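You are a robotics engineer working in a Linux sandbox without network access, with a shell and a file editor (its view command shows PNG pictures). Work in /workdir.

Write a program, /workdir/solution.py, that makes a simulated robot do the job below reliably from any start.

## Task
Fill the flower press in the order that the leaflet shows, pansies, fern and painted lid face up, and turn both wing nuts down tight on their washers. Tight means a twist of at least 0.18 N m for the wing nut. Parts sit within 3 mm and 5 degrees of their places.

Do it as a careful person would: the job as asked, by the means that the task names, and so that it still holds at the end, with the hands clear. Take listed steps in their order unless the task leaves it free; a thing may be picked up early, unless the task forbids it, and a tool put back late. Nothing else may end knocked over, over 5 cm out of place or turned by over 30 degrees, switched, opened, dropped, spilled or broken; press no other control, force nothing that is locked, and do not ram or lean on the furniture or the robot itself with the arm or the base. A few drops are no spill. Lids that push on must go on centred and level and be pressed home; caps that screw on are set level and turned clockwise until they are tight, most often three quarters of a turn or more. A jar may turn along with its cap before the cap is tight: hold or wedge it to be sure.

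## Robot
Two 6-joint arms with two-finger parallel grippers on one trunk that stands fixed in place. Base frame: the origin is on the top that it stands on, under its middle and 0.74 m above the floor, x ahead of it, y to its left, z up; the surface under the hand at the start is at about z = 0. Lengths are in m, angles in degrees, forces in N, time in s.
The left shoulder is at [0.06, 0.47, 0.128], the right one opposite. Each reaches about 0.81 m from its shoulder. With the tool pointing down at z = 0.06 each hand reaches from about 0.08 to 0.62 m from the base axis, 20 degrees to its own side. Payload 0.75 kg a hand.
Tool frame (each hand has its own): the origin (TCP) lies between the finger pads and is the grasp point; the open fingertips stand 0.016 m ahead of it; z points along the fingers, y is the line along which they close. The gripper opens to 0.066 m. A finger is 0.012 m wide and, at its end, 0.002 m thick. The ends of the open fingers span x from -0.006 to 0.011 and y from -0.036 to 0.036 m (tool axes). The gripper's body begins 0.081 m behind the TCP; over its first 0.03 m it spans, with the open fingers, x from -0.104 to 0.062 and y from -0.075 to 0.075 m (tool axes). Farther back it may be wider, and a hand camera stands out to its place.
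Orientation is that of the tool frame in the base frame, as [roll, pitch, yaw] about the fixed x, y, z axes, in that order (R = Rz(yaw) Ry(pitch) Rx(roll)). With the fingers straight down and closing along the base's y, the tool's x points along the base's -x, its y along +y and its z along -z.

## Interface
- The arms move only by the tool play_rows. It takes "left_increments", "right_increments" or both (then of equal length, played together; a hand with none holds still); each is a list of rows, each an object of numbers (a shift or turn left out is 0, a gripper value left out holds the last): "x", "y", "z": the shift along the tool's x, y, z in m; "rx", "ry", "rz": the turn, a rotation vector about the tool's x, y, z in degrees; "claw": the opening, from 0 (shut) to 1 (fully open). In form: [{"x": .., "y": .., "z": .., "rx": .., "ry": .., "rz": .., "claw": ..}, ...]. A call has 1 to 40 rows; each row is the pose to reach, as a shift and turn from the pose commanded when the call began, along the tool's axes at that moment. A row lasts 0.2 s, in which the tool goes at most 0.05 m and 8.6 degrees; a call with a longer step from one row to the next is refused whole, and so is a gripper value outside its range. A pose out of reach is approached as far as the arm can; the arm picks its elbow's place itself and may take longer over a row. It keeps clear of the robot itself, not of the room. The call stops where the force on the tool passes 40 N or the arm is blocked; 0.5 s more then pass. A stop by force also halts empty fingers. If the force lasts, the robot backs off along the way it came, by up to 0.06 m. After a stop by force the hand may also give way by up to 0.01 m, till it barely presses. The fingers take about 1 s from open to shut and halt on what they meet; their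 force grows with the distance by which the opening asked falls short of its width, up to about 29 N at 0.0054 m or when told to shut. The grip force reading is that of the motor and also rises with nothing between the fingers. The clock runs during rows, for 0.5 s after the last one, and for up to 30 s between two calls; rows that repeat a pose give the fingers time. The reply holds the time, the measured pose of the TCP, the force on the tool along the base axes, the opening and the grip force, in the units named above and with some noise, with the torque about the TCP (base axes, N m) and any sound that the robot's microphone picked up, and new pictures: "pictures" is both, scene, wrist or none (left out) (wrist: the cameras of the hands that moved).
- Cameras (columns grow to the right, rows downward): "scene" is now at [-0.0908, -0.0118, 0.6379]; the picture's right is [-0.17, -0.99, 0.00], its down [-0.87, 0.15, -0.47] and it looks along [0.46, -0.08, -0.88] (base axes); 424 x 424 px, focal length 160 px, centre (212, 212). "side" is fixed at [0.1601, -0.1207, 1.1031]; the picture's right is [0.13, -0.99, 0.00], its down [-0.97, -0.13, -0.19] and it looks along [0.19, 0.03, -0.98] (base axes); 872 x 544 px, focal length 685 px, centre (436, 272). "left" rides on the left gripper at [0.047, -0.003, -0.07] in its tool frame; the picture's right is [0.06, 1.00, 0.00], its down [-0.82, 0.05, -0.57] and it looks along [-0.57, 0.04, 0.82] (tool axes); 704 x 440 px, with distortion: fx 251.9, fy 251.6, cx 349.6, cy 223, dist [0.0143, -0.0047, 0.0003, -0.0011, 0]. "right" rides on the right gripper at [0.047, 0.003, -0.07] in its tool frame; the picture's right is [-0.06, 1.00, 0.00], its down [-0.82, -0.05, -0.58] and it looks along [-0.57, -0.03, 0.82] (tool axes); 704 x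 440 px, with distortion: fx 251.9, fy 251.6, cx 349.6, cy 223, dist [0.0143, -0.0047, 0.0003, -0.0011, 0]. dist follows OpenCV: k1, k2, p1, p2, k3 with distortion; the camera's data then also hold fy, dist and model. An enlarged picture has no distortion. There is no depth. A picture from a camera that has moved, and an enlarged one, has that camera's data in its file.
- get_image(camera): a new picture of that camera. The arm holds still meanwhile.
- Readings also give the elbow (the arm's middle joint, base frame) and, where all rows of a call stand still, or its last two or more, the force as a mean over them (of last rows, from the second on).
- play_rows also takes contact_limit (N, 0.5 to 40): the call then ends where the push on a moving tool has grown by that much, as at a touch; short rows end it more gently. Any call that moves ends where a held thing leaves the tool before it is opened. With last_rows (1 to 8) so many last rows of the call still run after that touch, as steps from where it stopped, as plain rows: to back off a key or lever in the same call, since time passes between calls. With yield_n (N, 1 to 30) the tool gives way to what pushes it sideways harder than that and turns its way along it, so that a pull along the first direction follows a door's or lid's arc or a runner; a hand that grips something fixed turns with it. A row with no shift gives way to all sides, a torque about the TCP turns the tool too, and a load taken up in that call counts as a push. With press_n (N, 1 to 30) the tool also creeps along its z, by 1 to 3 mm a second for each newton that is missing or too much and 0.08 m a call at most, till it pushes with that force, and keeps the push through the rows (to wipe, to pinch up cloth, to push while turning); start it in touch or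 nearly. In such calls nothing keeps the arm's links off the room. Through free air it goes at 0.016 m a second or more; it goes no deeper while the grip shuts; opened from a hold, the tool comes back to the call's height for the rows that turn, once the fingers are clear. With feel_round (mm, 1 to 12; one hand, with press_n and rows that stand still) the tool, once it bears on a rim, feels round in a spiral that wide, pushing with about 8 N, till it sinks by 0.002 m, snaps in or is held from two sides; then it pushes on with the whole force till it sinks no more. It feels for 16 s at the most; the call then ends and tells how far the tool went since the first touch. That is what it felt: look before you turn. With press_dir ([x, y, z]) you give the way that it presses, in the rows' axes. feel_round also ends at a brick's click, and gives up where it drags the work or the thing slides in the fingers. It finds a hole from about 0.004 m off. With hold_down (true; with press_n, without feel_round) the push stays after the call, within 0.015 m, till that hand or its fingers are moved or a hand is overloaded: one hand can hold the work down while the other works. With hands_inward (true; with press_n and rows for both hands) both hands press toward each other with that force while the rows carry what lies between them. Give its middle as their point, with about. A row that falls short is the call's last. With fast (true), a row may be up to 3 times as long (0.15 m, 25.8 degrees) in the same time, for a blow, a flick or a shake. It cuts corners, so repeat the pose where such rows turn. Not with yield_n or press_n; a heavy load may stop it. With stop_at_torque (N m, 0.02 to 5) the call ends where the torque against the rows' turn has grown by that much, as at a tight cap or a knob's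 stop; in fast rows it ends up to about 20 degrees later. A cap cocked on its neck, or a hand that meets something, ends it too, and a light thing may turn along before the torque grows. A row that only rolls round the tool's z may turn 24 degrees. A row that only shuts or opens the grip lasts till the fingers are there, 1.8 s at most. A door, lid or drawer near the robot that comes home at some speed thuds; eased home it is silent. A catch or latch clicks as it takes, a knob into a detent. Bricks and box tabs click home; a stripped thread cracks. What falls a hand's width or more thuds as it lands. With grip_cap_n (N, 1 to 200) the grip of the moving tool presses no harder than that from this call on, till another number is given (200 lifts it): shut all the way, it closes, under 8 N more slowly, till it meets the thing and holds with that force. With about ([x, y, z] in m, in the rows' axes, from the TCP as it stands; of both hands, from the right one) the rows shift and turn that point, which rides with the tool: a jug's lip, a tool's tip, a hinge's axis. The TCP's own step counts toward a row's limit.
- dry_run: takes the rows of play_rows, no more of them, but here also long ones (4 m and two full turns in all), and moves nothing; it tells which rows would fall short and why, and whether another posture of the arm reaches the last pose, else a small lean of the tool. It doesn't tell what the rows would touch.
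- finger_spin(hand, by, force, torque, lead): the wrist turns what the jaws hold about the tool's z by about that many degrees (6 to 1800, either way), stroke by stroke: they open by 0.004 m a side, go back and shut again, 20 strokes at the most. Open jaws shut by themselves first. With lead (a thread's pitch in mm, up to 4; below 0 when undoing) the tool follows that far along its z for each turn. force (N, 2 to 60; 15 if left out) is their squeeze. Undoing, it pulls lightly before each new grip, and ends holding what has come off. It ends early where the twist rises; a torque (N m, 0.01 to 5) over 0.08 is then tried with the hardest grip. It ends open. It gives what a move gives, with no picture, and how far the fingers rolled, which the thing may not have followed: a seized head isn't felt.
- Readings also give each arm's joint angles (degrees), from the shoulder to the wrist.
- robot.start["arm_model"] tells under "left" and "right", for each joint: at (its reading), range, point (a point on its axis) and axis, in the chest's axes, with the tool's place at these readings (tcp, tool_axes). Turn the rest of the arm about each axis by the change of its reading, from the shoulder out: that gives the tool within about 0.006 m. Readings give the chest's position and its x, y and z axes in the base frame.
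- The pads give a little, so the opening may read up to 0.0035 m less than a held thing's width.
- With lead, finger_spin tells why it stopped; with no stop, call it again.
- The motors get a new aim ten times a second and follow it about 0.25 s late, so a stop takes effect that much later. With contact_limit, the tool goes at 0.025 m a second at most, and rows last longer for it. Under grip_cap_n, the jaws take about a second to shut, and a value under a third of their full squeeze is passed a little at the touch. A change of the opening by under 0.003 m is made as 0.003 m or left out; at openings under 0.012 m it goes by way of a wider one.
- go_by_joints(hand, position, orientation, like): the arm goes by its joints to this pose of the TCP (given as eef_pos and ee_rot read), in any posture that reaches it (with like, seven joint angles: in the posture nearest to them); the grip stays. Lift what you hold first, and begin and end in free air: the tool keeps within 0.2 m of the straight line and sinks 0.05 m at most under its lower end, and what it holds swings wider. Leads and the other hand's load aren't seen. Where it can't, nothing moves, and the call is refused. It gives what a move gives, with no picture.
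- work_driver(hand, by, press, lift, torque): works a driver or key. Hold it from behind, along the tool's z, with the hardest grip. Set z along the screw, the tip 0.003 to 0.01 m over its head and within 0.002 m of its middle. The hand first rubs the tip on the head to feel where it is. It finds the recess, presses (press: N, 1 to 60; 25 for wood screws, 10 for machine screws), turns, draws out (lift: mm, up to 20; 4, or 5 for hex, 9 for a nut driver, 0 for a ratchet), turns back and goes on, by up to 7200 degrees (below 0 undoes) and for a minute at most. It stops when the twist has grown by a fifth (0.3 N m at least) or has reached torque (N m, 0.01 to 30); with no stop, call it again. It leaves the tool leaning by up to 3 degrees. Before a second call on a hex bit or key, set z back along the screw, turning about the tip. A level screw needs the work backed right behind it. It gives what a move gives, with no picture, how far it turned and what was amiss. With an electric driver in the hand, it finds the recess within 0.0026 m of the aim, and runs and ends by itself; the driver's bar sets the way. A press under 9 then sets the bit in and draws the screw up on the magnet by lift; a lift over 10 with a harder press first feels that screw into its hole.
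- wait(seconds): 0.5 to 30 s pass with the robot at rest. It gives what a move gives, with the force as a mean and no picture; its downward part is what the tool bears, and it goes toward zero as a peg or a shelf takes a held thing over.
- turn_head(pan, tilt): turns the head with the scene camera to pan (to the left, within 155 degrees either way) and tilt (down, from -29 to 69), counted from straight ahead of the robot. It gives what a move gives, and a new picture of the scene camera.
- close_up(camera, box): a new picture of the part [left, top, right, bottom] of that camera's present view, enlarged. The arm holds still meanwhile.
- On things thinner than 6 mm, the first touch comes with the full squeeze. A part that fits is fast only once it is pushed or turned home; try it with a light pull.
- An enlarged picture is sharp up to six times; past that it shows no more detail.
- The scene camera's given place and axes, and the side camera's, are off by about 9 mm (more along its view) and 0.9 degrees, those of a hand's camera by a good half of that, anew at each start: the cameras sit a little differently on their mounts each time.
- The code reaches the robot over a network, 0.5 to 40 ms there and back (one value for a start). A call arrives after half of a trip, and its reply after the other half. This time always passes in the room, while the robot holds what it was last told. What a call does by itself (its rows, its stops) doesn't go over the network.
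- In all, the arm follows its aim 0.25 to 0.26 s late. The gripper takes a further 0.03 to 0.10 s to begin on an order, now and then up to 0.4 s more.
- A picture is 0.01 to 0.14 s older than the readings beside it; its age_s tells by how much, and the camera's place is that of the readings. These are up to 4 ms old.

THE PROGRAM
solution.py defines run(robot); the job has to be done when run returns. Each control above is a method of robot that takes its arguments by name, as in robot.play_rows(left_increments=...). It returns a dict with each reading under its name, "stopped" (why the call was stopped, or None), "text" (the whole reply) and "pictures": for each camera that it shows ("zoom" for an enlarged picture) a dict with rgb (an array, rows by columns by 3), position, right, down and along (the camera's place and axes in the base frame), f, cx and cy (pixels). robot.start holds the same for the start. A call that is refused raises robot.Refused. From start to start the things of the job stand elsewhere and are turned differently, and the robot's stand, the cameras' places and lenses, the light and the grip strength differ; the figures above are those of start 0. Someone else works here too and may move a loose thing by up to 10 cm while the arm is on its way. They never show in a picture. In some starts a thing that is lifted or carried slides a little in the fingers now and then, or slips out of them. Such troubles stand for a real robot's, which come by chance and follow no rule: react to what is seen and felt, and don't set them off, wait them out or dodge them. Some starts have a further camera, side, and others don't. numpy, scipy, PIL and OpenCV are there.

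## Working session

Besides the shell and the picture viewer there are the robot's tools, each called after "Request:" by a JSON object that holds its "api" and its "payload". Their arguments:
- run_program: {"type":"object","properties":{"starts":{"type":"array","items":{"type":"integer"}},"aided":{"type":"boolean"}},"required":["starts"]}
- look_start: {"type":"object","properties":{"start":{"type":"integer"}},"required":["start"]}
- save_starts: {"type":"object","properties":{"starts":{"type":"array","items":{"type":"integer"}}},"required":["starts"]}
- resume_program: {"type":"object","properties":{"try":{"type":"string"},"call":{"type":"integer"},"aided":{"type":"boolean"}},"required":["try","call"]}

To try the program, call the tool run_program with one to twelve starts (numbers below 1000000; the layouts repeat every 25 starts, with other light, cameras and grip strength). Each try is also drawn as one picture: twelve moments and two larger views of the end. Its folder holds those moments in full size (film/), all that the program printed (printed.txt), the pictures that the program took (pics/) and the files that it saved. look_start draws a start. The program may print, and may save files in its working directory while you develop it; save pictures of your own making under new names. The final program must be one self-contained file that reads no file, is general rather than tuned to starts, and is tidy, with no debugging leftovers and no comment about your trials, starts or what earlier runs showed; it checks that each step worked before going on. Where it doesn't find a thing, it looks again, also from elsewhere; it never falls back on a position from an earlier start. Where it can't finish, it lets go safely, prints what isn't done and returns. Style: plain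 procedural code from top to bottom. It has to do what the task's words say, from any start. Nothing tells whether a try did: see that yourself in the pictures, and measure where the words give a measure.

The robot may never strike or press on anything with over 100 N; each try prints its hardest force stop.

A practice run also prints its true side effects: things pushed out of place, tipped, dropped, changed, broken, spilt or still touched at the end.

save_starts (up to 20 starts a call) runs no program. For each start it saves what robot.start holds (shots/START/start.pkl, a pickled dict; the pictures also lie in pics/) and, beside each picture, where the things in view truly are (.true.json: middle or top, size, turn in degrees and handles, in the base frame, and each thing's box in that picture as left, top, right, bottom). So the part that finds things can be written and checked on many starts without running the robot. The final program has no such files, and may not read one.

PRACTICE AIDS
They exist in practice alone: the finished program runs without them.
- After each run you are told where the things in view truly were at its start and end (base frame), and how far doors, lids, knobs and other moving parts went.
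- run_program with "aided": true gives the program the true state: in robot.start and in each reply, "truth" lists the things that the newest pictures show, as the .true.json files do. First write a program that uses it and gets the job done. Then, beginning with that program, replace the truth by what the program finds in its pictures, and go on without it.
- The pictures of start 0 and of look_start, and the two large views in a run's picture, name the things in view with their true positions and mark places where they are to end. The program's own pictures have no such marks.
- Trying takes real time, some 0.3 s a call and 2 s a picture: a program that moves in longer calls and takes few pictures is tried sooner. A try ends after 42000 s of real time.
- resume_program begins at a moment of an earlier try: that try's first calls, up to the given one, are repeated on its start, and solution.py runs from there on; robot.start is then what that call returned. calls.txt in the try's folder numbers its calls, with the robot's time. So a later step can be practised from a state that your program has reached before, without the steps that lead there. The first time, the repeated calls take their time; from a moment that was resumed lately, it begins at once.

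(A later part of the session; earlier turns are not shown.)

```bash
cd /workdir; cat src/p3_hands.py
```

```text
# ---------------------------------------------------------------- looking round

def get_bearings(w):
    for arm in w["arms"]:
        park(w, arm)
    if not any(arm["calibrated"] for arm in w["arms"]):
        find_board(w)
    for arm in w["arms"]:
        if not arm["calibrated"]:
            calibrate_hand(w, arm)
            park(w, arm)


def survey(w):
    """With the arms out of the way, picture the board and note where it is bare."""
    halves = [block((-0.2, 0.2), (-0.02 * side, 0.46 * side), (0, 0.05)) for side in (1, -1)]
    w["views"] = [study(head_picture(w, corners), w["head"]) for corners in halves]
    cells = level_grid((0, 0), BOARD + 0.01, 0.003, MAT)
    left, right = (sample(view["colours"]["mat"], project(view, cells)) > 0.5 for view in w["views"])
    inner = (abs(cells[..., :2]) < BOARD - 0.012).all(-1)
    taken = ~np.where(cells[..., 1] > 0, left, right) & inner
    taken = grow(ndimage.binary_opening(taken, np.ones((2, 2))), 1)
    w["maps"] = dict(cells=cells, room=ndimage.distance_transform_edt(~taken) * 0.003,
                     tops=cells[::2, ::2][taken[::2, ::2]] + 0.02 * UP)


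def see(w, arm):
    """A picture from one hand, less the fingers of both."""
    view = study(look(w, arm), arm)
    poses = [hand_pose(w, each) for each in w["arms"]]
    return without(view, [p + solid @ R.T for each, (p, R) in zip(w["arms"], poses) for solid in finger_solids(each["gap"])])


def rated(w, things):
    """The things that are likely enough, the surest first; one that was missed before counts less."""
    misses = [sum(kind == thing["kind"] and norm(p - thing["p"]) < 0.02 for kind, p in w["missed"]) for thing in things]
    things = [dict(thing, score=thing["score"] - 0.15 * count) for thing, count in zip(things, misses)]
    return sorted([thing for thing in things if thing["score"] > 0.58], key=lambda thing: -thing["score"])


def stud_solids(w):
    """The studs, each with what sits on it."""
    sizes = [(0.02, 0.092) if "nut" in fitted else (0.012, 0.072) if "washer" in fitted else (0.004, 0.06)
             for fitted in w["fitted"].values()]
    return [on_press(w, STUD * side, 0) + solid for side, (radius, top) in zip(w["fitted"], sizes)
            for solid in (disc(0.004, (stack_top(w), STUD_TIP)), disc(radius, (stack_top(w), max(top, stack_top(w)))))]


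def press_solids(w):
    return placed_solids(w["press"]["kind"], w["press"]["p"], w["press"]["R"])


def in_view(w, kind, views):
    """The loose parts of a kind that these views show, or the press itself."""
    if kind in STAGES:
        return rated(w, scan(views, kind, MAT))
    views = [without(view, stud_solids(w)) for view in views]
    beside = scan([without(view, press_solids(w)) for view in views], kind, MAT if kind == "nut" else RISER)
    beside = [thing for thing in beside if norm((spine(w["press"]) - middle_of(thing))[:, :2]).min() > 0.03]
    return rated(w, beside + on_the_lid(w, kind, views))


def on_the_lid(w, kind, views):
    """Washers or nuts that have fallen onto the filled press."""
    if is_plate(kind) or w["press"]["kind"] != FILLED:
        return []
    found = [thing for view in views for thing in measure(view, kind, on_press(w, 0, stack_top(w)), 0.1)]
    return distinct([thing for thing in found if thing["score"] > 0.65 and floor_of(w, thing) > MAT and not is_fitted(w, thing)])


def is_fitted(w, thing):
    studs = [on_press(w, STUD * side, 0) for side, fitted in w["fitted"].items() if thing["kind"] in fitted]
    return any(norm((middle_of(thing) - stud)[:2]) < 0.012 for stud in studs)


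def still_loose(w, kind):
    """How many parts of a kind are not on the press yet."""
    if is_plate(kind):
        return LEAFLET[STAGES.index(w["press"]["kind"]):].count(kind)
    return sum(kind not in fitted for fitted in w["fitted"].values())


def locate(w, kind):
    """The loose parts of a kind, or the press. Where the head shows too few, the hands look from several places."""
    found, wanted = in_view(w, kind, w["views"]), still_loose(w, kind) if kind in LEAFLET else 1
    for x, y, yaw in ((-0.2, 0.2, 0), (-0.1, 0.3, 90), (-0.02, 0.24, 150)):
        if len(found) < wanted:
            views = []
            for arm in w["arms"]:
                move(w, arm, np.array([x, arm["side"] * y, 0.2]), tool_down(-arm["side"] * yaw * RAD), speed=0.2)
                views.append(see(w, arm))
                park(w, arm)
            found = distinct(found + in_view(w, kind, views))
    if len(found) < wanted:
        w["missed"].clear()
        raise Setback(f"no camera shows the {kind}")
    #D say('located', kind, [('%.2f' % t['score'], middle_of(t)[:2] * 1000) for t in found[:4]])
    return found


def stack_top(w):
    return MAT + PARTS[w["press"]["kind"]]["height"]


def on_press(w, x, height):
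    """The point at x along the press and at a height over the floor of the board's frame."""
    return np.r_[(w["press"]["p"] + x * w["press"]["R"][:, 0])[:2], height]


def floor_at(w, points):
    """The height of what lies under these points: the press, the board or the table."""
    over_press = (abs((points - w["press"]["p"]) @ w["press"]["R"])[..., :2] < (0.095, 0.027)).all(-1)
    return np.where(over_press, stack_top(w), MAT * (abs(points[..., :2]) < BOARD).all(-1))


def floor_of(w, thing):
    return MAT if is_plate(thing["kind"]) else float(floor_at(w, middle_of(thing)))


# ---------------------------------------------------------------- room for the hand

# Boxes that hold the hand above its fingertips, as lowest and highest corner in the tool frame.
HAND_BOXES = np.array([[[-0.025, -0.078, -0.102], [0.028, 0.078, -0.07]], [[0.03, -0.015, -0.1], [0.066, 0.015, -0.068]],
                       [[-0.115, -0.03, -0.145], [-0.04, 0.03, -0.094]], [[-0.04, -0.03, -0.2], [0.03, 0.03, -0.1]]])
STUD_TIP = MAT + STUD_TOP


def clearance(w, p, R, gap):
    """The least distance of the hand, but for its fingertips, from the board and what stands on it."""
    fingers = [np.sort([[-half, side * gap / 2, z - 0.03], [half + 0.004, side * (gap / 2 + thick), z]], axis=0)
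               for side in (-1, 1) for z, half, thick in ((-0.012, 0.022, 0.02), (-0.042, 0.03, 0.024))]
    boxes = np.r_[HAND_BOXES, fingers]
    studs = [on_press(w, x, z) for x in (-STUD, STUD) for z in np.arange(STUD_TIP, 0.03, -0.005)]
    lid = w["press"]["p"] + block(np.linspace(-0.095, 0.095, 20), (-0.025, 0, 0.025), [stack_top(w) - MAT]) @ w["press"]["R"].T
    points = (np.r_[w["maps"]["tops"], studs, lid] - p) @ R
    points = points[norm(points) < 0.23]
    outside = np.maximum(boxes[:, None, 0] - points, points - boxes[:, None, 1])
    lowest = min((p + block(*box.T) @ R.T)[:, 2].min() for box in boxes)
    return min(lowest - MAT, np.min(norm(np.maximum(outside, 0)) + np.minimum(outside.max(-1), 0), initial=1))


def is_blocked(w, feet, floor):
    """Whether fingertips on their way down to these points would meet a stud, or a step that rises from that floor."""
    on_step = (floor_at(w, feet) > np.maximum(feet[:, 2] + 0.002, floor)).any()
    return on_step or min(norm((feet - on_press(w, x, 0))[:, :2]).min() for x in (-STUD, STUD)) < 0.006


def is_hidden(w, eye, thing):
    """Whether the press stands between a camera and a small part."""
    sight = np.linspace(middle_of(thing) - 0.015 * UP, eye, 40)
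    return (floor_at(w, sight) > np.maximum(sight[:, 2], floor_of(w, thing))).any()


def held_pose(w, arm):
    p, R = hand_pose(w, arm)
    return p + R @ arm["held"]["p"], R @ arm["held"]["R"]


def tool_pose(arm, p, R):
    """The pose of the tool that gives the held part this pose."""
    axes = R @ arm["held"]["R"].T
    return p - axes @ arm["held"]["p"], axes


def hang(arm, R):
    """How far the fingers and what they hold reach below the grasp point, with the tool turned to R."""
    solids = finger_solids(arm["gap"])
    if arm["held"]:
        solids += placed_solids(arm["held"]["kind"], arm["held"]["p"], arm["held"]["R"])
    return -(np.concatenate(solids) @ R[2]).min()


def free_height(w, arm, R):
    """The height at which the hand and its load pass over all that stands on the board."""
    if arm["held"] and arm["held"]["kind"] in STAGES:
        return 0.06 + hang(arm, R)
    return STUD_TIP + 0.015 + 0.01 * any("nut" in fitted for fitted in w["fitted"].values()) + hang(arm, R)


def lift_clear(w, arm):
    rise(w, arm, free_height(w, arm, hand_pose(w, arm)[1]))


def lean_to_reach(w, arm, p, R):
    origin, axes = w["board"]
    outward = p - axes.T @ (arm["shoulder"] - origin)
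    axis = np.cross(outward, UP) / norm(outward[:2])
    leaned = [turn(angle * RAD * axis) @ R for angle in range(0, 31, 2)]
    return next((option for option in leaned if ease(w, arm, p, option) > -2 * RAD), R)


def travel(w, arm, p, R):
    """Rise, then cross the board to above a pose."""
    lift_clear(w, arm)
    above = np.r_[p[:2], max(p[2], free_height(w, arm, R))]
    move(w, arm, above, lean_to_reach(w, arm, above, R), speed=0.12 if arm["held"] else 0.2)


# ---------------------------------------------------------------- taking and setting down

# The grip on each kind, the place on the pads that meets it, and how far from its middle a layer is taken.
SQUEEZE = dict(card=14, felt=14, pansies=14, fern=14, lid=20, washer=22, nut=15)
PAD = np.array([0.003, 0, TIP])
OFF_MIDDLE = 0.035

# A lying nut is taken with the hand leaning one way (upright where there is no room), and stood up with it leaning the other way.
TAKING_LEANS = {-18: 0, 24: 0.1, -2: 0.8, 2: 0.8}
STANDING_LEANS = (50, -42)

# Washers and standing nuts are taken upright, or, much less gladly, leaning clear of what they lie next to.
CLEARING_LEANS = {0: 0, -22: 0.88, 22: 0.88}

# Lines across a nut that the fingers can close on: through its hub, from tip to tip, and from edge to edge of one wing.
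HUB_SIDES = np.array([[-HUB, 0, 0.005], [HUB, 0, 0.005]])
WING_TIPS = np.array([[0, -0.0176, 0.0151], [0, 0.0176, 0.0151]])
ONE_WING = np.array([[0, 0.0066, 0.0124], [0, 0.0148, 0.0084]])


def is_lying(thing):
    return thing["kind"] == "nut" and tilt_of(thing["R"]) > 30 * RAD


def grips_on_lying_nut(nut, floor):
    """A nut that rests on both wings is taken by their tips. One on its hub would roll out of that grip: it is taken by one wing."""
    p, R, grips = nut["p"], nut["R"], []
    for lean, dislike in TAKING_LEANS.items():
        if tilt_of(R) > 103 * RAD:
            ways = [(WING_TIPS, -0.002, 0)]
        else:
            ways = [(ONE_WING * [1, side, 1], 0.005, 0.6 * (side * R[2, 1] < -8 * RAD)) for side in (1, -1)]
        for span, along, mark in ways:
            ends = p + span @ R.T
            outward = np.cross(ends[1] - ends[0], UP)
            A = tool_down(heading(outward * (outward @ R[:, 2])) + np.pi * (lean > 0), lean * RAD)
            pad = PAD - [np.sign(lean) * (along + 0.003 * (abs(lean) < 10)), 0, 0]
            grips.append((np.r_[ends.mean(0)[:2], floor] - A @ pad, A, span, min(mark + dislike, 0.9)))
    return grips


def grips_on(w, arm, thing):
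    """Ways to grip a part: the tool's pose, the line across the part that the fingers close on, and a mark against the less liked."""
    kind, p, R, floor = thing["kind"], thing["p"], thing["R"], floor_of(w, thing)
    across = np.outer((-0.5, 0.5), [0, PARTS[kind]["width"], 0])
    if is_lying(thing):
        grips = grips_on_lying_nut(thing, floor)
    elif kind == "nut":
        ways = [(R @ tool_down(yaw * RAD, lean * RAD), yaw % 180, mark)
                for yaw in range(0, 360, 90) for lean, mark in CLEARING_LEANS.items()]
        grips = [(p + 0.001 * UP - A @ PAD, A, HUB_SIDES, mark) if by_hub else (p + 0.015 * UP - A @ (PAD - 0.01 * UP), A, WING_TIPS, 0.9)
                 for A, by_hub, mark in ways]
    elif kind == "washer":
        ways = [(tool_down(yaw * RAD, lean * RAD), mark) for yaw in range(0, 360, 15) for lean, mark in CLEARING_LEANS.items()]
        grips = [(p - 0.002 * UP - A @ PAD, A, across @ A.T @ R, max(mark, 0.1 * abs(A[1, 0]))) for A, mark in ways]
    elif kind in STAGES:
        ways = [(R @ tool_down(yaw, lean * RAD), x, 8 * abs(x) + abs(lean) / 100) for yaw in (0, np.pi)
                for x in (-0.025, 0, 0.025) for lean in (-16, -8, 0, 8, 16)]
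        grips = [(p + R @ [x, 0, 0.005] - A @ PAD, A, across + [x, 0, 0], mark) for A, x, mark in ways]
    else:
        # The less sure it is how high a layer lies, the deeper the fingers go.
        depth = 0.009 if thing["score"] < 0.85 else 0.002 if tilt_of(R) < 0.1 * RAD else 0.004
        low = middle_of(thing) - (PARTS[kind]["height"] / 2 + depth) * UP
        ways = [(R @ tool_down(yaw), -np.cos(yaw) * x, 10 * abs(x - OFF_MIDDLE)) for yaw in (0, np.pi) for x in (0.015, OFF_MIDDLE, 0.06)]
        grips = [(low + x * R[:, 0] - A @ PAD, A, across + [x, 0, 0], mark + 0.3 * (arm["side"] * A[0, 0] < 0 and kind in PRINTS))
                 for A, x, mark in ways]
    ways = []
    for place, A, span, mark in grips:
        width = norm(span[1] - span[0])
        opening = min(width + 0.014, OPENING)
        lowest = (block((-0.002, 0.008), (-opening / 2, opening / 2), [TIP]) @ A[2]).min()
        ways.append(dict(p=np.r_[place[:2], max(place[2], floor - lowest)], R=A, span=span, mark=mark, width=width, opening=opening))
    return ways


def best_grip(w, arm, thing, view=None):
    """The grip that the arm reaches with most room to spare, with its merit: under 0 if none will do.

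    A grip counts less where the fingertips would land on something, or where it has failed before.
    """
    wariness, least = (2, 0.2) if view is None or is_plate(thing["kind"]) else (5, 0.01)
    view = view or w["views"][int(thing["p"][1] < 0)]
    known = placed_solids(thing["kind"], thing["p"], thing["R"]) + press_solids(w) * (not is_plate(thing["kind"]))
    covered = (view["seen"] & ~silhouette(view, known)) * (1 - view["colours"]["mat"]) * (floor_of(w, thing) == MAT)
    grips = grips_on(w, arm, thing)
    for grip in grips:
        p, R, gap = grip["p"], grip["R"], grip["opening"]
        grip["merit"] = ease(w, arm, p, R) / (12 * RAD) + 0.5
        if grip["merit"] > 0:
            feet = p + block((-0.002, 0.003, 0.008), np.outer((-1, 1), gap / 2 + np.array([-0.003, 0, 0.003])).ravel(), [TIP]) @ R.T
            bare = max(1 - wariness * sample(covered, project(view, feet)[None]).mean(), least)
            failures = sum(name == arm["name"] and norm(p - place) < 0.015 and abs(R[:, 1] @ closing) > 0.9
                           for name, place, closing in w["failed grips"])
            grip["merit"] = min(grip["merit"], clearance(w, p, R, gap) / 0.008, 1.5) * bare * (1 - grip["mark"]) * 0.4 ** failures
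            hidden = not is_plate(thing["kind"]) and is_hidden(w, p + R @ arm["mount"][0] + 0.011 * UP, thing)
            if hidden or thing["kind"] not in STAGES and is_blocked(w, feet, floor_of(w, thing)):
                grip["merit"] = -1
    #D if 'colours' in view and wariness > 2: say('merits', arm['name'], ['%.2f/%.0f/%.0f' % (g['merit'], heading(-g['R'][:, 0]) / RAD, tilt_of(-g['R']) / RAD) for g in sorted(grips, key=lambda g: -g['merit'])[:6]])
    return max(grips, key=lambda grip: grip["merit"])


def ease_of_taking(w, thing):
    return max(best_grip(w, arm, thing)["merit"] for arm in w["arms"])


def best_arm(w, thing):
    merit, arm = max(((best_grip(w, arm, thing)["merit"], arm) for arm in w["arms"]), key=lambda pair: pair[0])
    if merit < 0:
        raise Setback(f"neither hand can grip the {thing['kind']} where it lies")
    return arm


def snap_to_rest(thing, floor):
    """A part that is seen level and near its floor or the board's risers lies exactly so."""
    if tilt_of(thing["R"]) < 3 * RAD:
        for level in (floor, RISER):
            if abs(thing["p"][2] - level) < 0.003:
                return dict(thing, p=np.r_[thing["p"][:2], level], R=rot_z(heading(thing["R"][:, 0])))
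    return thing


def look_closer(w, arm, thing, half):
    """Find a part again in the hand's camera."""
    view, found, floor = see(w, arm), [], floor_of(w, thing)
    if thing["kind"] not in STAGES:
        view = without(view, stud_solids(w) + press_solids(w) * (floor <= MAT))
    for level in [floor] if thing["kind"] == "nut" or floor != MAT else [thing["p"][2], MAT, RISER, RISER + 0.008]:
        if not any(t["score"] > 0.85 for t in found):
            found += [t for t in measure(view, thing["kind"], np.r_[middle_of(thing)[:2], level], half)
                      if t["score"] > 0.55 and not is_fitted(w, t)]
    if not found:
        w["missed"].append((thing["kind"], thing["p"]))
        raise Setback(f"the hand's camera does not show the {thing['kind']} where it was seen before")
    thing = max(found, key=lambda t: t["score"] - 3 * norm(middle_of(t) - middle_of(thing)))
    rested = snap_to_rest(thing, floor)
    if rested is not thing:
        p, R, _ = fit_outline(view, thing["kind"], rested["p"], rested["R"], freedom(x=0.002, yaw=3), 0.002)
        thing = dict(thing, p=p, R=R)
    #D say('closer', thing['kind'], '%.2f' % thing['score'], middle_of(thing) * 1000, 'tilt %.0f' % (tilt_of(thing['R']) / RAD), 'roll %.0f' % (np.arcsin(thing['R'][2, 1]) / RAD), trs(w, thing['kind'], near=thing['p']))
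    return thing, view


def take(w, arm, thing):
    """Look at a part from far and from near, grip it and make sure that it is held."""
    kind = thing["kind"]
    grip = best_grip(w, arm, thing)
    set_fingers(w, arm, OPENING)
    travel(w, arm, grip["p"], tool_down(heading(-grip["R"][:, 0])))
    thing, view = look_closer(w, arm, thing, 0.06)
    grip = best_grip(w, arm, thing, view)
    if grip["merit"] < 0:
        raise Setback(f"the {arm['name']} hand has no room to grip the {kind}")
    p, R, hover = grip["p"], grip["R"], (PARTS[kind]["height"] + 0.008) * UP
    travel(w, arm, p, R)
    set_fingers(w, arm, grip["opening"])
    move(w, arm, p + hover, lean_to_reach(w, arm, p + hover, R), speed=0.1)
    thing, _ = look_closer(w, arm, thing, 0.012)
    grip = min(grips_on(w, arm, thing), key=lambda grip: norm(grip["p"] - p) + 0.1 * norm(turn_vector(grip["R"] @ R.T)))

    # A dip swings the fingers toward the shoulder, the more the nearer they are to it; by a lying nut there is little room for that.
    folded = is_lying(thing) and norm((forward(arm, arm["q"])[0] - arm["shoulder"])[:2]) < 0.28
    settle(w, arm, grip["p"], grip["R"], 0.006 if folded else min(hover[2] / 2 + 0.003, 0.016), within=0.0012 if is_plate(kind) else 0.0007)
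    w["failed grips"].append((arm["name"], grip["p"], grip["R"][:, 1]))
    if norm(hand_pose(w, arm, dipped(w, arm, arm["q"], grip["p"][2]))[0] - grip["p"]) > 0.005:
        raise Setback(f"the {arm['name']} hand does not get in line with the {kind}")
    low = is_lying(thing) or thing["p"][2] + PARTS[kind]["height"] < floor_of(w, thing) + 0.006
    dip(w, arm, grip["p"][2] - 0.001 * low)
    set_fingers(w, arm, 0, 25 if grip["span"] is HUB_SIDES else SQUEEZE.get(kind, 25))
    #D say('gripped', hs(w, arm), 'miss', (hand_pose(w, arm)[0] - grip['p']) * 1000, 'merit', grip['mark'])
    if abs(arm["gap"] - grip["width"] + 0.001) > 0.0035:
        raise Setback(f"the fingers shut to {arm['gap'] * 1000:.0f} mm, not on the {kind}")
    w["failed grips"].pop()

    # Shutting centres the part between the fingers and squares it with them.
    p, R = hand_pose(w, arm)
    ends = (thing["p"] + grip["span"] @ thing["R"].T - p) @ R
    across = (ends[1] - ends[0]) / grip["width"]
    axes = turn(np.cross(across, [0, np.sign(across[1]), 0])) @ R.T @ thing["R"]
    pivot = grip["span"].mean(0)
    arm["held"] = dict(kind=kind, p=ends.mean(0) * [1, 0, 1] - axes @ pivot, R=axes, pivot=pivot, gap=arm["gap"], origin=thing)


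def measure_hold(w, arm, view):
    """See how the part sits in the fingers now. Gives how far that is from how it sat before."""
    held, (p, R) = arm["held"], hand_pose(w, arm)
    kind, before = held["kind"], held_pose(w, arm)
    upright_nut = kind == "nut" and not is_lying(held["origin"])
    if is_plate(kind):
        play_room = [0.004, 0.001, 0.003, RAD, 6 * RAD, RAD]
    elif is_lying(held["origin"]):
        play_room = [0.003, 0.001, 0.0015, 4 * RAD, 4 * RAD, 4 * RAD]
    else:
        # In the picture, a washer that has swung looks much like one that sits deeper; it swings far more readily.
        play_room = [0.003, 0.001, 0.006, 0, 0, 3 * RAD] if upright_nut else [0.003, 0.001, 0.001, 0, 8 * RAD, 0]
        view = dict(view, seen=view["seen"] | grow(silhouette(view, placed_solids(kind, *before)), 6))
    if kind == "washer":
        # The pads give, and so they hide the washer's sides.
        pads = [block((-0.012, 0.018), side * (arm["gap"] / 2 + np.array([-0.00025, 0.004])), [held["p"][2] - 0.003]) for side in (1, -1)]
        view["seen"] &= ~silhouette(view, [p + pad @ R.T for pad in pads])
    free = np.kron(np.eye(2), R) * play_room
    swinging, lever = free.copy(), before[1] @ held["pivot"]
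    for k, angle in enumerate((8 if kind == "nut" else 1, 6)):
        swinging[:, 3 + k] = np.r_[np.cross(lever, R[:, k]), R[:, k]] * angle * RAD
    place, axes, share = fit_outline(view, kind, *before, free, 0.002)
    if upright_nut:
        place, axes, share = fit_outline(view, kind, place, axes, swinging, 0.0015)
    #D say('first %.2f' % share)
    if share < 0.8:
        # It may have slid along the pads, or swung about the line between them.
        fits = [(place, axes, share, -0.05)]
        slides = block((-0.006, 0, 0.006), [0], [0] if kind == "washer" else (0, 0.003)) @ R.T
        for angle in dict(nut=(-22, -8, 0, 8, 22), washer=(-40, -26, -13, 0, 13, 26, 40)).get(kind, (-12, -4, 0, 4, 12)):
            swing = turn(R[:, 1] * angle * RAD)
            guesses = before[0] + lever - swing @ lever + slides
            fits += [(*fit_outline(view, kind, guess, swing @ before[1], swinging, 0.0035), abs(angle) / 250) for guess in guesses]
        place, axes, share, _ = max(fits, key=lambda fit: fit[2] - fit[3])
    if share < (0.65 if upright_nut else 0.4):
        raise Setback(f"the {kind} is not seen sitting right between the fingers")
    moved = norm(np.concatenate(placed_solids(kind, place, axes)) - np.concatenate(placed_solids(kind, *before))).max()
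    held.update(p=R.T @ (place - p), R=R.T @ axes)
    #D say('hold %.2f moved %.1f' % (share, moved * 1000), held['p'] * 1000, 'z', held['R'][:2, 2] / RAD, 'at', place * 1000, 'tilt', axes[:2, 2] / RAD, trs(w, kind, near=place))
    return moved


def let_go(w, arm):
    arm["held"] = None
    set_fingers(w, arm, min(arm["gap"] + 0.014, OPENING))
    lift_clear(w, arm)


def set_down(w, arm, p, R, floor=MAT):
    """Stand the held part on the board, or on another floor, with the tool above p and turned to R."""
    travel(w, arm, p, R)
    settle(w, arm, np.r_[p[:2], floor + hang(arm, R)], R, 0.01, within=0.002, tries=3)
    standing_up = arm["held"]["kind"] == "nut" and tilt_of(R @ arm["held"]["R"]) < 45 * RAD
    dip(w, arm, floor + hang(arm, R) + (0.001 if standing_up else -0.0005))
    #D say('down', hs(w, arm))
    let_go(w, arm)


def put_back(w, arm):
    """Set down what is held: a layer or washer on bare board, where it comes to lie flat, and the rest where it was taken."""
    held = arm["held"]
    thing = held["origin"]
    if held["kind"] == "washer":
        # However it has swung between the fingers, their tips can go down to the board.
        held.update(p=PAD, R=tool_down(0).T)
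    if held["kind"] in LEAFLET + ["washer"]:
        return set_aside(w, arm, thing["p"], arm, work_place(w))
    set_down(w, arm, *tool_pose(arm, thing["p"], thing["R"]), floor=floor_of(w, thing))


def set_aside(w, arm, near, taker, keep_off=None):
    """Set the held part down on bare board within the taker's reach, as near to a point as there is room.

    A nut is stood on its foot; if the hand cannot turn it that far at once, it is laid on its side for a second go.
    """
    held, maps = arm["held"], w["maps"]
    if held["kind"] == "nut" and abs(held["R"][2, 2]) < 0.85:
        slant = turn([np.clip(np.arcsin(held["R"][1, 2]), -14 * RAD, 14 * RAD), 0, 0])
        leaned = [tool_down(0, lean * RAD) for lean in np.linspace(0, STANDING_LEANS[int(held["R"][0, 2] > 0)], 26)]
        axes = slant @ leaned[-1]
        if tilt_of(axes @ held["R"]) > 36 * RAD:
            axes = min(leaned, key=lambda A: abs(tilt_of(A @ held["R"]) - 89 * RAD))
        options = [rot_z(yaw * RAD) @ axes for yaw in range(0, 360, 20)]
    else:
        options = [rot_z(yaw * RAD) @ held["R"].T for yaw in range(0, 360, 45)]
    radius = PARTS[held["kind"]]["width"] / 2 + 0.018
    usable = (maps["room"] > radius) & (abs(maps["cells"][..., :2]) < BOARD - radius).all(-1)
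    spots = maps["cells"][::3, ::3][usable[::3, ::3]]
    for spot in spots[np.argsort(norm(spots[:, :2] - near[:2]))]:
        if ease(w, taker, spot + 0.05 * UP, tool_down(0)) < 2 * RAD:
            continue
        choices = []
        for R in options:
            thing = dict(kind=held["kind"], p=spot, R=rot_z(heading((R @ held["R"])[:, 0])))
            p = np.r_[(spot - R @ held["p"])[:2], MAT + hang(arm, R)]
            cells = (spine(thing)[None, :, :2] - maps["cells"][0, 0, :2]) / 0.003
            if (ease(w, arm, p, R) > 0 and sample(maps["room"] * usable, cells).min() > radius
                    and (not keep_off or apart(thing, keep_off) > radius + 0.045)):
                choices.append((min(ease(w, arm, p, R) / (20 * RAD), clearance(w, p, R, arm["gap"] + 0.012) / 0.015), p, R))
        merit, p, R = max(choices, key=lambda choice: choice[0], default=(0, None, None))
        if merit > 0.3:
            return set_down(w, arm, p, R)
    raise Setback(f"there is no room to set the {held['kind']} down")
```

```bash
cd /workdir; cat src/p4_task.py
```

```text
# ---------------------------------------------------------------- the work place

def work_place(w):
    """Where the press is to stand: along the near edge of the board, between the two arms unless it has to make way."""
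    return dict(w["press"], p=np.array([-0.145, w["making way"] - w["board"][0][1], MAT]), R=rot_z(np.pi / 2))


def find_press(w):
    """Place the press, with its x axis toward the stud of the left arm."""
    press = w["press"]
    found = in_view(w, press["kind"], w["views"])
    unsure, w["press in doubt"] = "p" not in press or w["press in doubt"], False
    if unsure and not found:
        found = locate(w, press["kind"])
    if found:
        seen = dict(press, p=np.r_[found[0]["p"][:2], MAT], R=rot_z(heading(found[0]["R"][:, 0]) % np.pi))
        if unsure or norm(spine(seen) - spine(press)).max() > 0.008:
            press.update(seen)
    #D say('press', ['%.2f' % t['score'] for t in found], press['p'] * 1000, '%.1f' % (heading(press['R'][:, 0]) / RAD), trs(w, 'base'))


def is_at_work_place(w):
    press, goal = w["press"], work_place(w)
    ends = [on_press(w, STUD * side, MAT) - goal["p"] - goal["R"] @ [STUD * side, 0, 0] for side in (1, -1)]
    reach = [ease(w, arm, on_press(w, STUD * arm["side"], STUD_TIP + 0.04), tool_down(0)) for arm in w["arms"]]
    return norm(np.array(ends)).max() < 0.03 and min(reach) > 2 * RAD and abs(press["p"][0]) < BOARD[0] - 0.025


def is_in_the_way(w, thing):
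    berth = 0.06 if thing["kind"] == w["hemmed in"] else 0.055 if thing["kind"] == "nut" else 0.036
    return apart(thing, work_place(w)) < PARTS[thing["kind"]]["width"] / 2 + berth


def shift_part(w, thing, taker=None):
    """Move a part out of the work place and toward the arm that is to take it; a nut is stood up on the way."""
    arm = taker if taker and best_grip(w, taker, thing)["merit"] > 0.35 else best_arm(w, thing)
    taker, goal = taker or arm, work_place(w)
    take(w, arm, thing)
    rise(w, arm, floor_of(w, thing) + 0.047)
    measure_hold(w, arm, see(w, arm))
    near = goal["p"] + [0.015, 0.22 * taker["side"], 0] if thing["kind"] == "nut" else thing["p"]
    set_aside(w, arm, near, taker, goal if arm is taker else None)


def is_ready_for(w, arm, thing):
    return not is_lying(thing) and best_grip(w, arm, thing)["merit"] > 0.2


def ready_a_nut(w):
    """Stand one more nut up beside the work place, on the side of the arm that will need it. Gives whether one needed that."""
    takers = [arm for arm in w["arms"] if "nut" not in w["fitted"][arm["side"]]]
    nuts = sorted(in_view(w, "nut", w["views"])[:len(takers)], key=lambda nut: -nut["p"][1])
    #D say('nuts', [('%.2f' % t['score'], middle_of(t)[:2] * 1000, round(tilt_of(t['R']) / RAD)) for t in nuts])
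    if len(nuts) < len(takers):
        takers = [max(takers, key=lambda arm: best_grip(w, arm, nut)["merit"]) for nut in nuts]
    waiting = [(nut, arm) for nut, arm in zip(nuts, takers)
               if is_in_the_way(w, nut) or (not is_ready_for(w, arm, nut) and ease_of_taking(w, nut) > 0.35)]
    if waiting:
        shift_part(w, *max(waiting, key=lambda pair: best_grip(w, pair[1], pair[0])["merit"]))
    return bool(waiting)


def move_press(w):
    """Clear the work place and stand the press there."""
    if ready_a_nut(w):
        return
    goal = work_place(w)
    crowded = sample(w["maps"]["room"], (spine(goal)[None, :, :2] - w["maps"]["cells"][0, 0, :2]) / 0.003).min() < 0.03
    for kind in dict.fromkeys(LEAFLET + ["washer"]):
        freed = kind == w["hemmed in"] and not w["making way"]
        for thing in locate(w, kind) if freed else in_view(w, kind, w["views"]) if crowded else ():
            if is_in_the_way(w, thing):
                return shift_part(w, thing)
    arm = w["arms"][int(w["making way"] < 0)] if w["making way"] else best_arm(w, w["press"])
    w["press in doubt"] = True
    take(w, arm, w["press"])
    lift_clear(w, arm)
    measure_hold(w, arm, see(w, arm))
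    options = [tool_pose(arm, goal["p"], goal["R"] @ rot_z(yaw)) for yaw in (0, np.pi)]
    if any(w["fitted"].values()):
        options = [min(options, key=lambda pose: norm(turn_vector(pose[1] @ hand_pose(w, arm)[1].T)))]
    set_down(w, arm, *max(options, key=lambda pose: ease(w, arm, *pose)))
    w["press"], w["hemmed in"], w["making way"] = goal, w["hemmed in"] if w["making way"] else None, 0


def make_way(w, kind, thing):
    """Have the press move off along the board's edge, clear of a thing. It comes back when no part of that kind is near its place."""
    home = work_place(w)
    shifts = [shift for shift in np.outer(np.arange(0.06, 0.32, 0.01), (1, -1)).ravel()
              if abs(home["p"][1] + shift) < BOARD[1] - 0.1 and apart(thing, dict(home, p=home["p"] + [0, shift, 0])) > 0.1]
    if shifts:
        w["making way"], w["hemmed in"] = shifts[0], kind


def is_beside_press(w, thing):
    return apart(thing, w["press"]) < PARTS[thing["kind"]]["width"] / 2 + 0.055 and floor_of(w, thing) <= MAT


def choose_part(w, kind, liking):
    """The loose part of a kind that is to go on next. Where the press hems it in or may hide it, the press is to make way first."""
    try:
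        thing = max(locate(w, kind)[:still_loose(w, kind)], key=liking)
    except Setback:
        make_way(w, kind, w["press"])
        raise
    if is_beside_press(w, thing) and (ease_of_taking(w, thing) < 0.02 or w["setbacks"] > 4):
        make_way(w, kind, thing)
        raise Setback(f"the {kind} lies too close to the press")
    return thing


# ---------------------------------------------------------------- onto the studs

def along_press(w, arm):
    """Tool axes that point down, with the camera looking toward the other arm's end of the press."""
    return w["press"]["R"] @ tool_down(np.pi * (arm["side"] > 0))


def seat_of(w, arm, kind):
    """Where a part comes to rest on the press."""
    return on_press(w, 0 if is_plate(kind) else STUD * arm["side"], stack_top(w) + PARTS["washer"]["height"] * (kind == "nut"))


def view_press(w, arm, kind):
    """A picture of the press from above the seat of a part."""
    travel(w, arm, on_press(w, arm["side"] * (OFF_MIDDLE if is_plate(kind) else STUD + 0.02), 0), along_press(w, arm))
    return see(w, arm)


def measure_press(w, view):
    """Place the press by its body and, where a layer is to go on, exactly by its two studs."""
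    press = w["press"]
    fits = [fit_outline(view, press["kind"], guess, press["R"], freedom(x=0.004, yaw=3), 0.004) for guess in around(press["p"], 0.005)]
    p, R, share = max(fits, key=lambda fit: fit[2] + overlap(view, press["kind"], *fit[:2]))
    #D say('body %.2f' % share, p * 1000, '%.1f' % (heading(R[:, 0]) / RAD), trs(w, 'base'))
    if press["kind"] != FILLED and share > 0.5:
        # A fit can slide along a stud's shaft, so those that end on its bright tip and agree with the body are preferred.
        def merit(fit):
            tips = mean_in(view, view["light"], [fit[0] + rim @ fit[1].T for rim in PARTS["studs"]["rims"]])
            return fit[2] + 0.35 * np.nan_to_num(tips) - 35 * min(norm(fit[0] - p), 0.0025)

        free, guesses = freedom(x=0.002, yaw=1), p + block(np.linspace(-0.004, 0.004, 5), (-0.002, 0, 0.002), [0]) @ R.T
        p, R, _ = max((fit_outline(view, "studs", guess, R, free, 0.0015) for guess in guesses), key=merit)
        p, R, share = fit_outline(view, "studs", p, R, free, 0.001)
        #D say('studs %.2f' % share, p * 1000, '%.1f' % (heading(R[:, 0]) / RAD))
    if share < 0.42:
        w["press in doubt"] = True
        raise Setback("the hand's camera does not show the press where it was")
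    press.update(p=p, R=R)


def measure_bare_stud(w, arm):
    """Place the arm's stud closely enough for a washer: by its sides, as they show from two directions."""
    press = w["press"]
    for R in (press["R"] @ tool_down(np.pi / 2), along_press(w, arm)):
        stud = on_press(w, STUD * arm["side"], MAT)
        travel(w, arm, stud + R @ [0.07, 0, 0], R)
        other = on_press(w, -STUD * arm["side"], MAT) + disc(0.02, (0.05, 0.09))
        view = without(see(w, arm), placed_solids("washer", *held_pose(w, arm)) + [other])
        across = rot_z(heading(stud - view["p"]))[:, 1]
        guesses = press["p"] + np.outer(np.linspace(-0.003, 0.003, 5), across)
        fits = [fit_outline(view, "studs", guess, press["R"], freedom(x=0.002), 0.0015) for guess in guesses]
        p, _, share = max(fits, key=lambda fit: fit[2])
        if share < 0.42:
            raise Setback("the hand's camera does not show the stud")
        press["p"] = press["p"] + across * (across @ (p - press["p"]))
        #D say('studs %.2f' % share, press['p'] * 1000, '%.1f' % (heading(press['R'][:, 0]) / RAD))


def over_studs(w, arm, height):
    """The pose of the tool that has the held part in line with the studs, with its underside at that height."""
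    held, R = arm["held"], along_press(w, arm)
    p = np.r_[seat_of(w, arm, held["kind"])[:2], height]
    if held["kind"] == "nut":
        R = turn(np.cross(R @ held["R"][:, 2], UP)) @ R
    if not is_plate(held["kind"]):
        return p - R @ held["p"] + R[:, 0] * arm["allowance"] * (held["kind"] == "washer"), R
    return max((tool_pose(arm, p, w["press"]["R"] @ rot_z(yaw)) for yaw in (0, np.pi)), key=lambda pose: pose[1][:, 0] @ R[:, 0])


def bring_over(w, arm):
    """Carry the held part to where the studs show beside it, look, and then line it up just above them."""
    kind = arm["held"]["kind"]
    p, R = over_studs(w, arm, STUD_TIP + 0.012)
    travel(w, arm, p + R @ ([0.02, 0.047 * arm["side"], 0] if is_plate(kind) else [-0.03, 0, 0]), R)
    view = see(w, arm)
    measure_hold(w, arm, view)
    view = without(view, placed_solids(kind, *held_pose(w, arm)))
    measure_press(w, view)
    if kind == "washer":
        measure_bare_stud(w, arm)
    if kind == "nut":
        w["press"]["p"][:2] += (seated_pose(w, arm, "washer", view)[0] - seat_of(w, arm, "washer"))[:2]
    for _ in range(3):
        travel(w, arm, *over_studs(w, arm, STUD_TIP))
        if measure_hold(w, arm, see(w, arm)) < 0.003:
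            if abs(arm["held"]["R"][2, 2]) < np.cos((10 if kind == "washer" else 25) * RAD):
                raise Setback(f"the {kind} sits askew between the fingers")
            p, R = over_studs(w, arm, STUD_TIP - 0.001)
            if settle(w, arm, p, R, 0.007, within=0.0005, lever=0.08 * is_plate(kind), slant=(1.5 if is_plate(kind) else 2.5) * RAD):
                #D say('over', hs(w, arm), held_pose(w, arm)[0] * 1000, '%.1f' % (heading(held_pose(w, arm)[1][:, 0]) / RAD))
                return
    raise Setback(f"the {kind} does not stay in line with the studs")


def goes_on(w, arm, depth):
    """Dip the held part that far below the tips of the studs. Gives whether it went along without shifting much in the fingers."""
    held = arm["held"]
    washer, slant = held["kind"] == "washer", held["R"][0, 2]
    dip(w, arm, over_studs(w, arm, STUD_TIP - depth)[0][2])
    #D say('dipped', hs(w, arm), held_pose(w, arm)[0] * 1000, '%.1f' % (heading(held_pose(w, arm)[1][:, 0]) / RAD))
    moved = measure_hold(w, arm, see(w, arm))
    if washer and abs(held["R"][0, 2] - slant) > 8 * RAD:
        # A washer tips up on the side that brushes the stud: should it take another go, it is aimed further that way.
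        arm["allowance"] += 0.001 * np.sign(slant - held["R"][0, 2])
    return moved < (0.0042 if washer else 0.0025) and held_pose(w, arm)[0][2] < STUD_TIP - depth + 0.003


def thread_on(w, arm):
    """Pass the held part over the studs and let it go: a layer or washer at its seat, a nut where it meets the thread."""
    kind = arm["held"]["kind"]
    w["in doubt"] = (arm, kind)
    for _ in range(3):
        bring_over(w, arm)
        if (kind != "nut" or goes_on(w, arm, 0.0025)) and goes_on(w, arm, 0.007):
            if kind != "nut":
                p, R = over_studs(w, arm, stack_top(w) + 0.003)
                move(w, arm, np.r_[p[:2], max(p[2], stack_top(w) + 0.001 + TIP)], R, speed=0.04, free=False)
                #D say('slid', hs(w, arm), held_pose(w, arm)[0] * 1000, '%.1f' % (heading(held_pose(w, arm)[1][:, 0]) / RAD))
            return let_go(w, arm)
    raise Setback(f"the {kind} does not go onto the studs")


def seated_pose(w, arm, kind, view):
    """The pose of a part that should be on the studs, at or near its seat."""
    seat, axes = seat_of(w, arm, kind), w["press"]["R"]
    if kind == "nut":
        guesses = [(seat + z * UP, rot_z(yaw * RAD)) for z in (0.0015, 0.0055) for yaw in range(0, 180, 15)]
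        fits = [fit_outline(view, kind, p, R, freedom(0.002, 0.003, 0.5, 10), 0.003) for p, R in guesses]
    else:
        free = freedom(0.003, 0.004, 2, 2) if is_plate(kind) else freedom(0.002, 0.001)
        fits = [fit_outline(view, kind, guess, axes, free, 0.004) for guess in around(seat, 0.003)]
    p, R, share = max(fits, key=lambda fit: fit[2])
    filled = overlap(view, kind, p, R)
    #D say('seated', kind, '%.2f %.2f' % (share, filled), (p - seat) * 1000, R[:2, 2] / RAD, trs(w, kind, near=seat))
    # The first card has the colour of the base, and only its height tells that it is there.
    lowest, highest = -0.002 if w["press"]["kind"] == "base" else -0.004, dict(washer=0.002, nut=0.011).get(kind, 0.004)
    if share + filled > 0.9 and norm((p - seat)[:2]) < 0.008 and lowest < (p - seat)[2] < highest and tilt_of(R) < 2 * RAD:
        return p, R
    raise Setback(f"the {kind} is not seen in its place on the press")


def check_fitting(w):
    """Look whether the part that was last brought to the press sits on it, and count it if it does."""
    arm, kind = w["in doubt"]
    view = view_press(w, arm, kind)
    w["in doubt"] = None
    if not is_plate(kind):
        measure_press(w, view)
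    seated_pose(w, arm, kind, view)
    if is_plate(kind):
        w["press"]["kind"] = STAGES[STAGES.index(w["press"]["kind"]) + 1]
    else:
        w["fitted"][arm["side"]].append(kind)


def add_layer(w):
    kind = LEAFLET[STAGES.index(w["press"]["kind"])]
    thing = choose_part(w, kind, lambda thing: is_beside_press(w, thing) + thing["score"] + 0.5 * min(ease_of_taking(w, thing), 0.6))
    arm = best_arm(w, thing)
    take(w, arm, thing)
    thread_on(w, arm)
    check_fitting(w)


def add_to_stud(w, arm, kind):
    """Put a washer or a nut on the arm's stud, or first move it to where that arm can take it."""
    thing = choose_part(w, kind, lambda thing: arm["side"] * thing["p"][1] + (floor_of(w, thing) > MAT))
    if not is_ready_for(w, arm, thing):
        return shift_part(w, thing, arm)
    take(w, arm, thing)
    thread_on(w, arm)
    check_fitting(w)


# ---------------------------------------------------------------- turning the nuts

# Height of the grasp point with the fingers beside the wings, and the twist to reach: well over the 0.18 N m asked for.
WING_HEIGHT = 0.0945
TWIST = 0.3


def hold_press(w, arm):
    """Grip the press by the arm's end of its base, leaning out of the other hand's way."""
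    set_fingers(w, arm, OPENING)
    measure_press(w, view_press(w, arm, "washer"))
    R = w["press"]["R"] @ tool_down(np.pi * (arm["side"] < 0), -20 * RAD)
    p = on_press(w, 0.075 * arm["side"], MAT + 0.008) - R @ PAD
    travel(w, arm, p, R)
    settle(w, arm, p + 0.06 * UP, R, 0, within=0.0015, tries=4)
    move(w, arm, p, R, speed=0.04)
    set_fingers(w, arm, 0, 20)
    #D say('holding', hs(w, arm))
    if abs(arm["gap"] - PARTS["base"]["width"]) > 0.004:
        raise Setback(f"the fingers shut to {arm['gap'] * 1000:.0f} mm, not on the press")


def straddle_nut(w, arm):
    """Put the open fingers on both sides of the nut's wings. Gives its place and how far it is above its washer."""
    set_fingers(w, arm, 0.05)
    view = view_press(w, arm, "nut")
    measure_press(w, view)
    p, R = seated_pose(w, arm, "nut", view)
    axes = [tool_down(heading(R[:, 1]) + yaw) for yaw in (0, np.pi)]
    R = min(axes, key=lambda A: wrap(joints_for(w, arm, p, A)[5] - 15 * RAD))
    goal = np.r_[p[:2], WING_HEIGHT] - R @ [0.001, 0, 0]
    travel(w, arm, goal, R)
    settle(w, arm, goal, R, 0, within=0.0008, lever=0)
    #D nutstate(w, arm, 'straddled')
    return goal, p[2] - seat_of(w, arm, "nut")[2]


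def stay_at(w, arm, goal):
    """Rolling shakes the arm's joints free of their friction, and the hand may then creep; lead it back."""
    p, R = hand_pose(w, arm)
    if norm(goal - p) > 0.002:
        #D say('drifted', (goal - p) * 1000)
        settle(w, arm, goal, tool_down(heading(-R[:, 0])), 0, within=0.0015, lever=0, tries=3)


def run_down(w, arm, goal, height):
    """Push the wings round with half-shut fingers, half a turn a stroke, until the nut meets its washer."""
    for _ in range(int(height / 0.0005) + 2):
        set_fingers(w, arm, 0.019)
        if roll(w, arm, 120 * RAD - arm["aim"][5], stop_at_torque=0.1):
            break
        set_fingers(w, arm, 0.048)
        roll(w, arm, -222 * RAD)
        stay_at(w, arm, goal)
    #D nutstate(w, arm, 'run down')


def twist_tight(w, arm, goal):
    """Grip the nut by its hub and turn it in small steps. Gives whether the twist, less the wrist's friction, got high enough."""
    def twist_after(angle):
        stopped = roll(w, arm, angle, step=5 * RAD, stop_at_torque=TWIST + 0.15)
        return stopped, arm["torque"][2]

    roll(w, arm, -9 * RAD)
    friction = np.mean([twist_after(3 * RAD)[1] for _ in range(3)])
    stay_at(w, arm, goal)
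    set_fingers(w, arm, 0)
    #D nutstate(w, arm, 'hub friction %.2f' % friction)
    twists = [0]
    while arm["aim"][5] < 160 * RAD and abs(arm["gap"] - 2 * HUB) < 0.004:
        stopped, twist = twist_after(10 * RAD)
        twists.append(twist - friction)
        if stopped or min(twists[-2:]) > TWIST:
            #D nutstate(w, arm, 'twisted %s' % np.round(twists, 2).tolist())
            return not stopped or "torque" in stopped
    #D nutstate(w, arm, 'not tight %s' % np.round(twists, 2).tolist())
    return False


def screw_down(w, arm):
    helper = next(other for other in w["arms"] if other is not arm)
    hold_press(w, helper)
    tight = False
    for _ in range(8):
        goal, height = straddle_nut(w, arm)
        if height > 0.001:
            run_down(w, arm, goal, height)
        else:
            tight = twist_tight(w, arm, goal)
        let_go(w, arm)
        fix_command(w, arm)
        if tight:
            break
    park(w, arm)
    let_go(w, helper)
    if not tight:
        raise Setback("the nut does not turn down tight")
    w["fitted"][arm["side"]].append("twist")


# ---------------------------------------------------------------- the job

def left_to_do(w):
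    """The steps that remain, in their order, each with its words, its function and that function's further arguments."""
    steps = [(f"put on layer {n + 1} ({kind})", add_layer, ()) for n, kind in enumerate(LEAFLET)][STAGES.index(w["press"]["kind"]):]
    for arm in w["arms"]:
        if "washer" not in w["fitted"][arm["side"]]:
            steps.append((f"put on the {arm['name']} washer", add_to_stud, (arm, "washer")))
    for arm in w["arms"]:
        if "nut" not in w["fitted"][arm["side"]]:
            steps.append((f"put on the {arm['name']} wing nut", add_to_stud, (arm, "nut")))
        if "twist" not in w["fitted"][arm["side"]]:
            steps.append((f"tighten the {arm['name']} wing nut", screw_down, (arm,)))
    if w["fitted"][1].count("twist") < 2:
        steps.append(("make sure that the left wing nut has stayed tight", screw_down, (w["arms"][0],)))
    return steps


def free_hands(w):
    """After a setback, put back what is held and draw both hands clear."""
    for arm in sorted(w["arms"], key=lambda arm: -hand_pose(w, arm)[0][2]):
        if arm["held"] and arm["gap"] > arm["held"]["gap"] - 0.004:
            try:
                lift_clear(w, arm)
                fix_command(w, arm)
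                put_back(w, arm)
                w["in doubt"] = None
            except Setback as setback:
                print(f"Setback: {setback}.")
        let_go(w, arm)
        fix_command(w, arm)


def next_step(w):
    get_bearings(w)
    survey(w)
    find_press(w)
    if w["in doubt"]:
        check_fitting(w)
    elif not is_at_work_place(w):
        move_press(w)
    else:
        _, step, arguments = left_to_do(w)[0]
        step(w, *arguments)


def make_world(robot):
    """All that is known of the robot and the job, in one dictionary."""
    return {"robot": robot, "arms": [make_arm(robot.start, name) for name in ("left", "right")],
            "board": (np.zeros(3), np.eye(3)), "head poses": [(-8, 55), (-20, 45), (4, 62)],
            "press": dict(kind="base"), "fitted": {1: [], -1: []}, "making way": 0, "hemmed in": None,
            "in doubt": None, "press in doubt": False, "missed": [], "failed grips": [], "setbacks": 0}


def do_job(w):
    shaken, idle = False, 0
    while left_to_do(w) and idle < 24:
        remaining = len(left_to_do(w))
        try:
            if shaken:
                free_hands(w)
            shaken = False
            next_step(w)
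        except (Setback, w["robot"].Refused) as setback:
            print(f"Setback: {setback}.")
            #D say('SETBACK', setback); w['all'] = w.get('all', 0) + 1
            shaken = True
        idle, w["setbacks"] = (0, 0) if len(left_to_do(w)) < remaining else (idle + 1, w["setbacks"] + shaken)
        #D if not shaken: mark(w, left_to_do(w)[0][0] if left_to_do(w) else 'end')
        #D if w.get('all', 0) >= _MAXSET: break
    try:
        if shaken:
            free_hands(w)
        for arm in w["arms"]:
            park(w, arm)
    except (Setback, w["robot"].Refused) as setback:
        print(f"Setback: {setback}.")
    for words, _, _ in left_to_do(w):
        print(f"Not done: {words}.")


def run(robot):
    do_job(make_world(robot))
```

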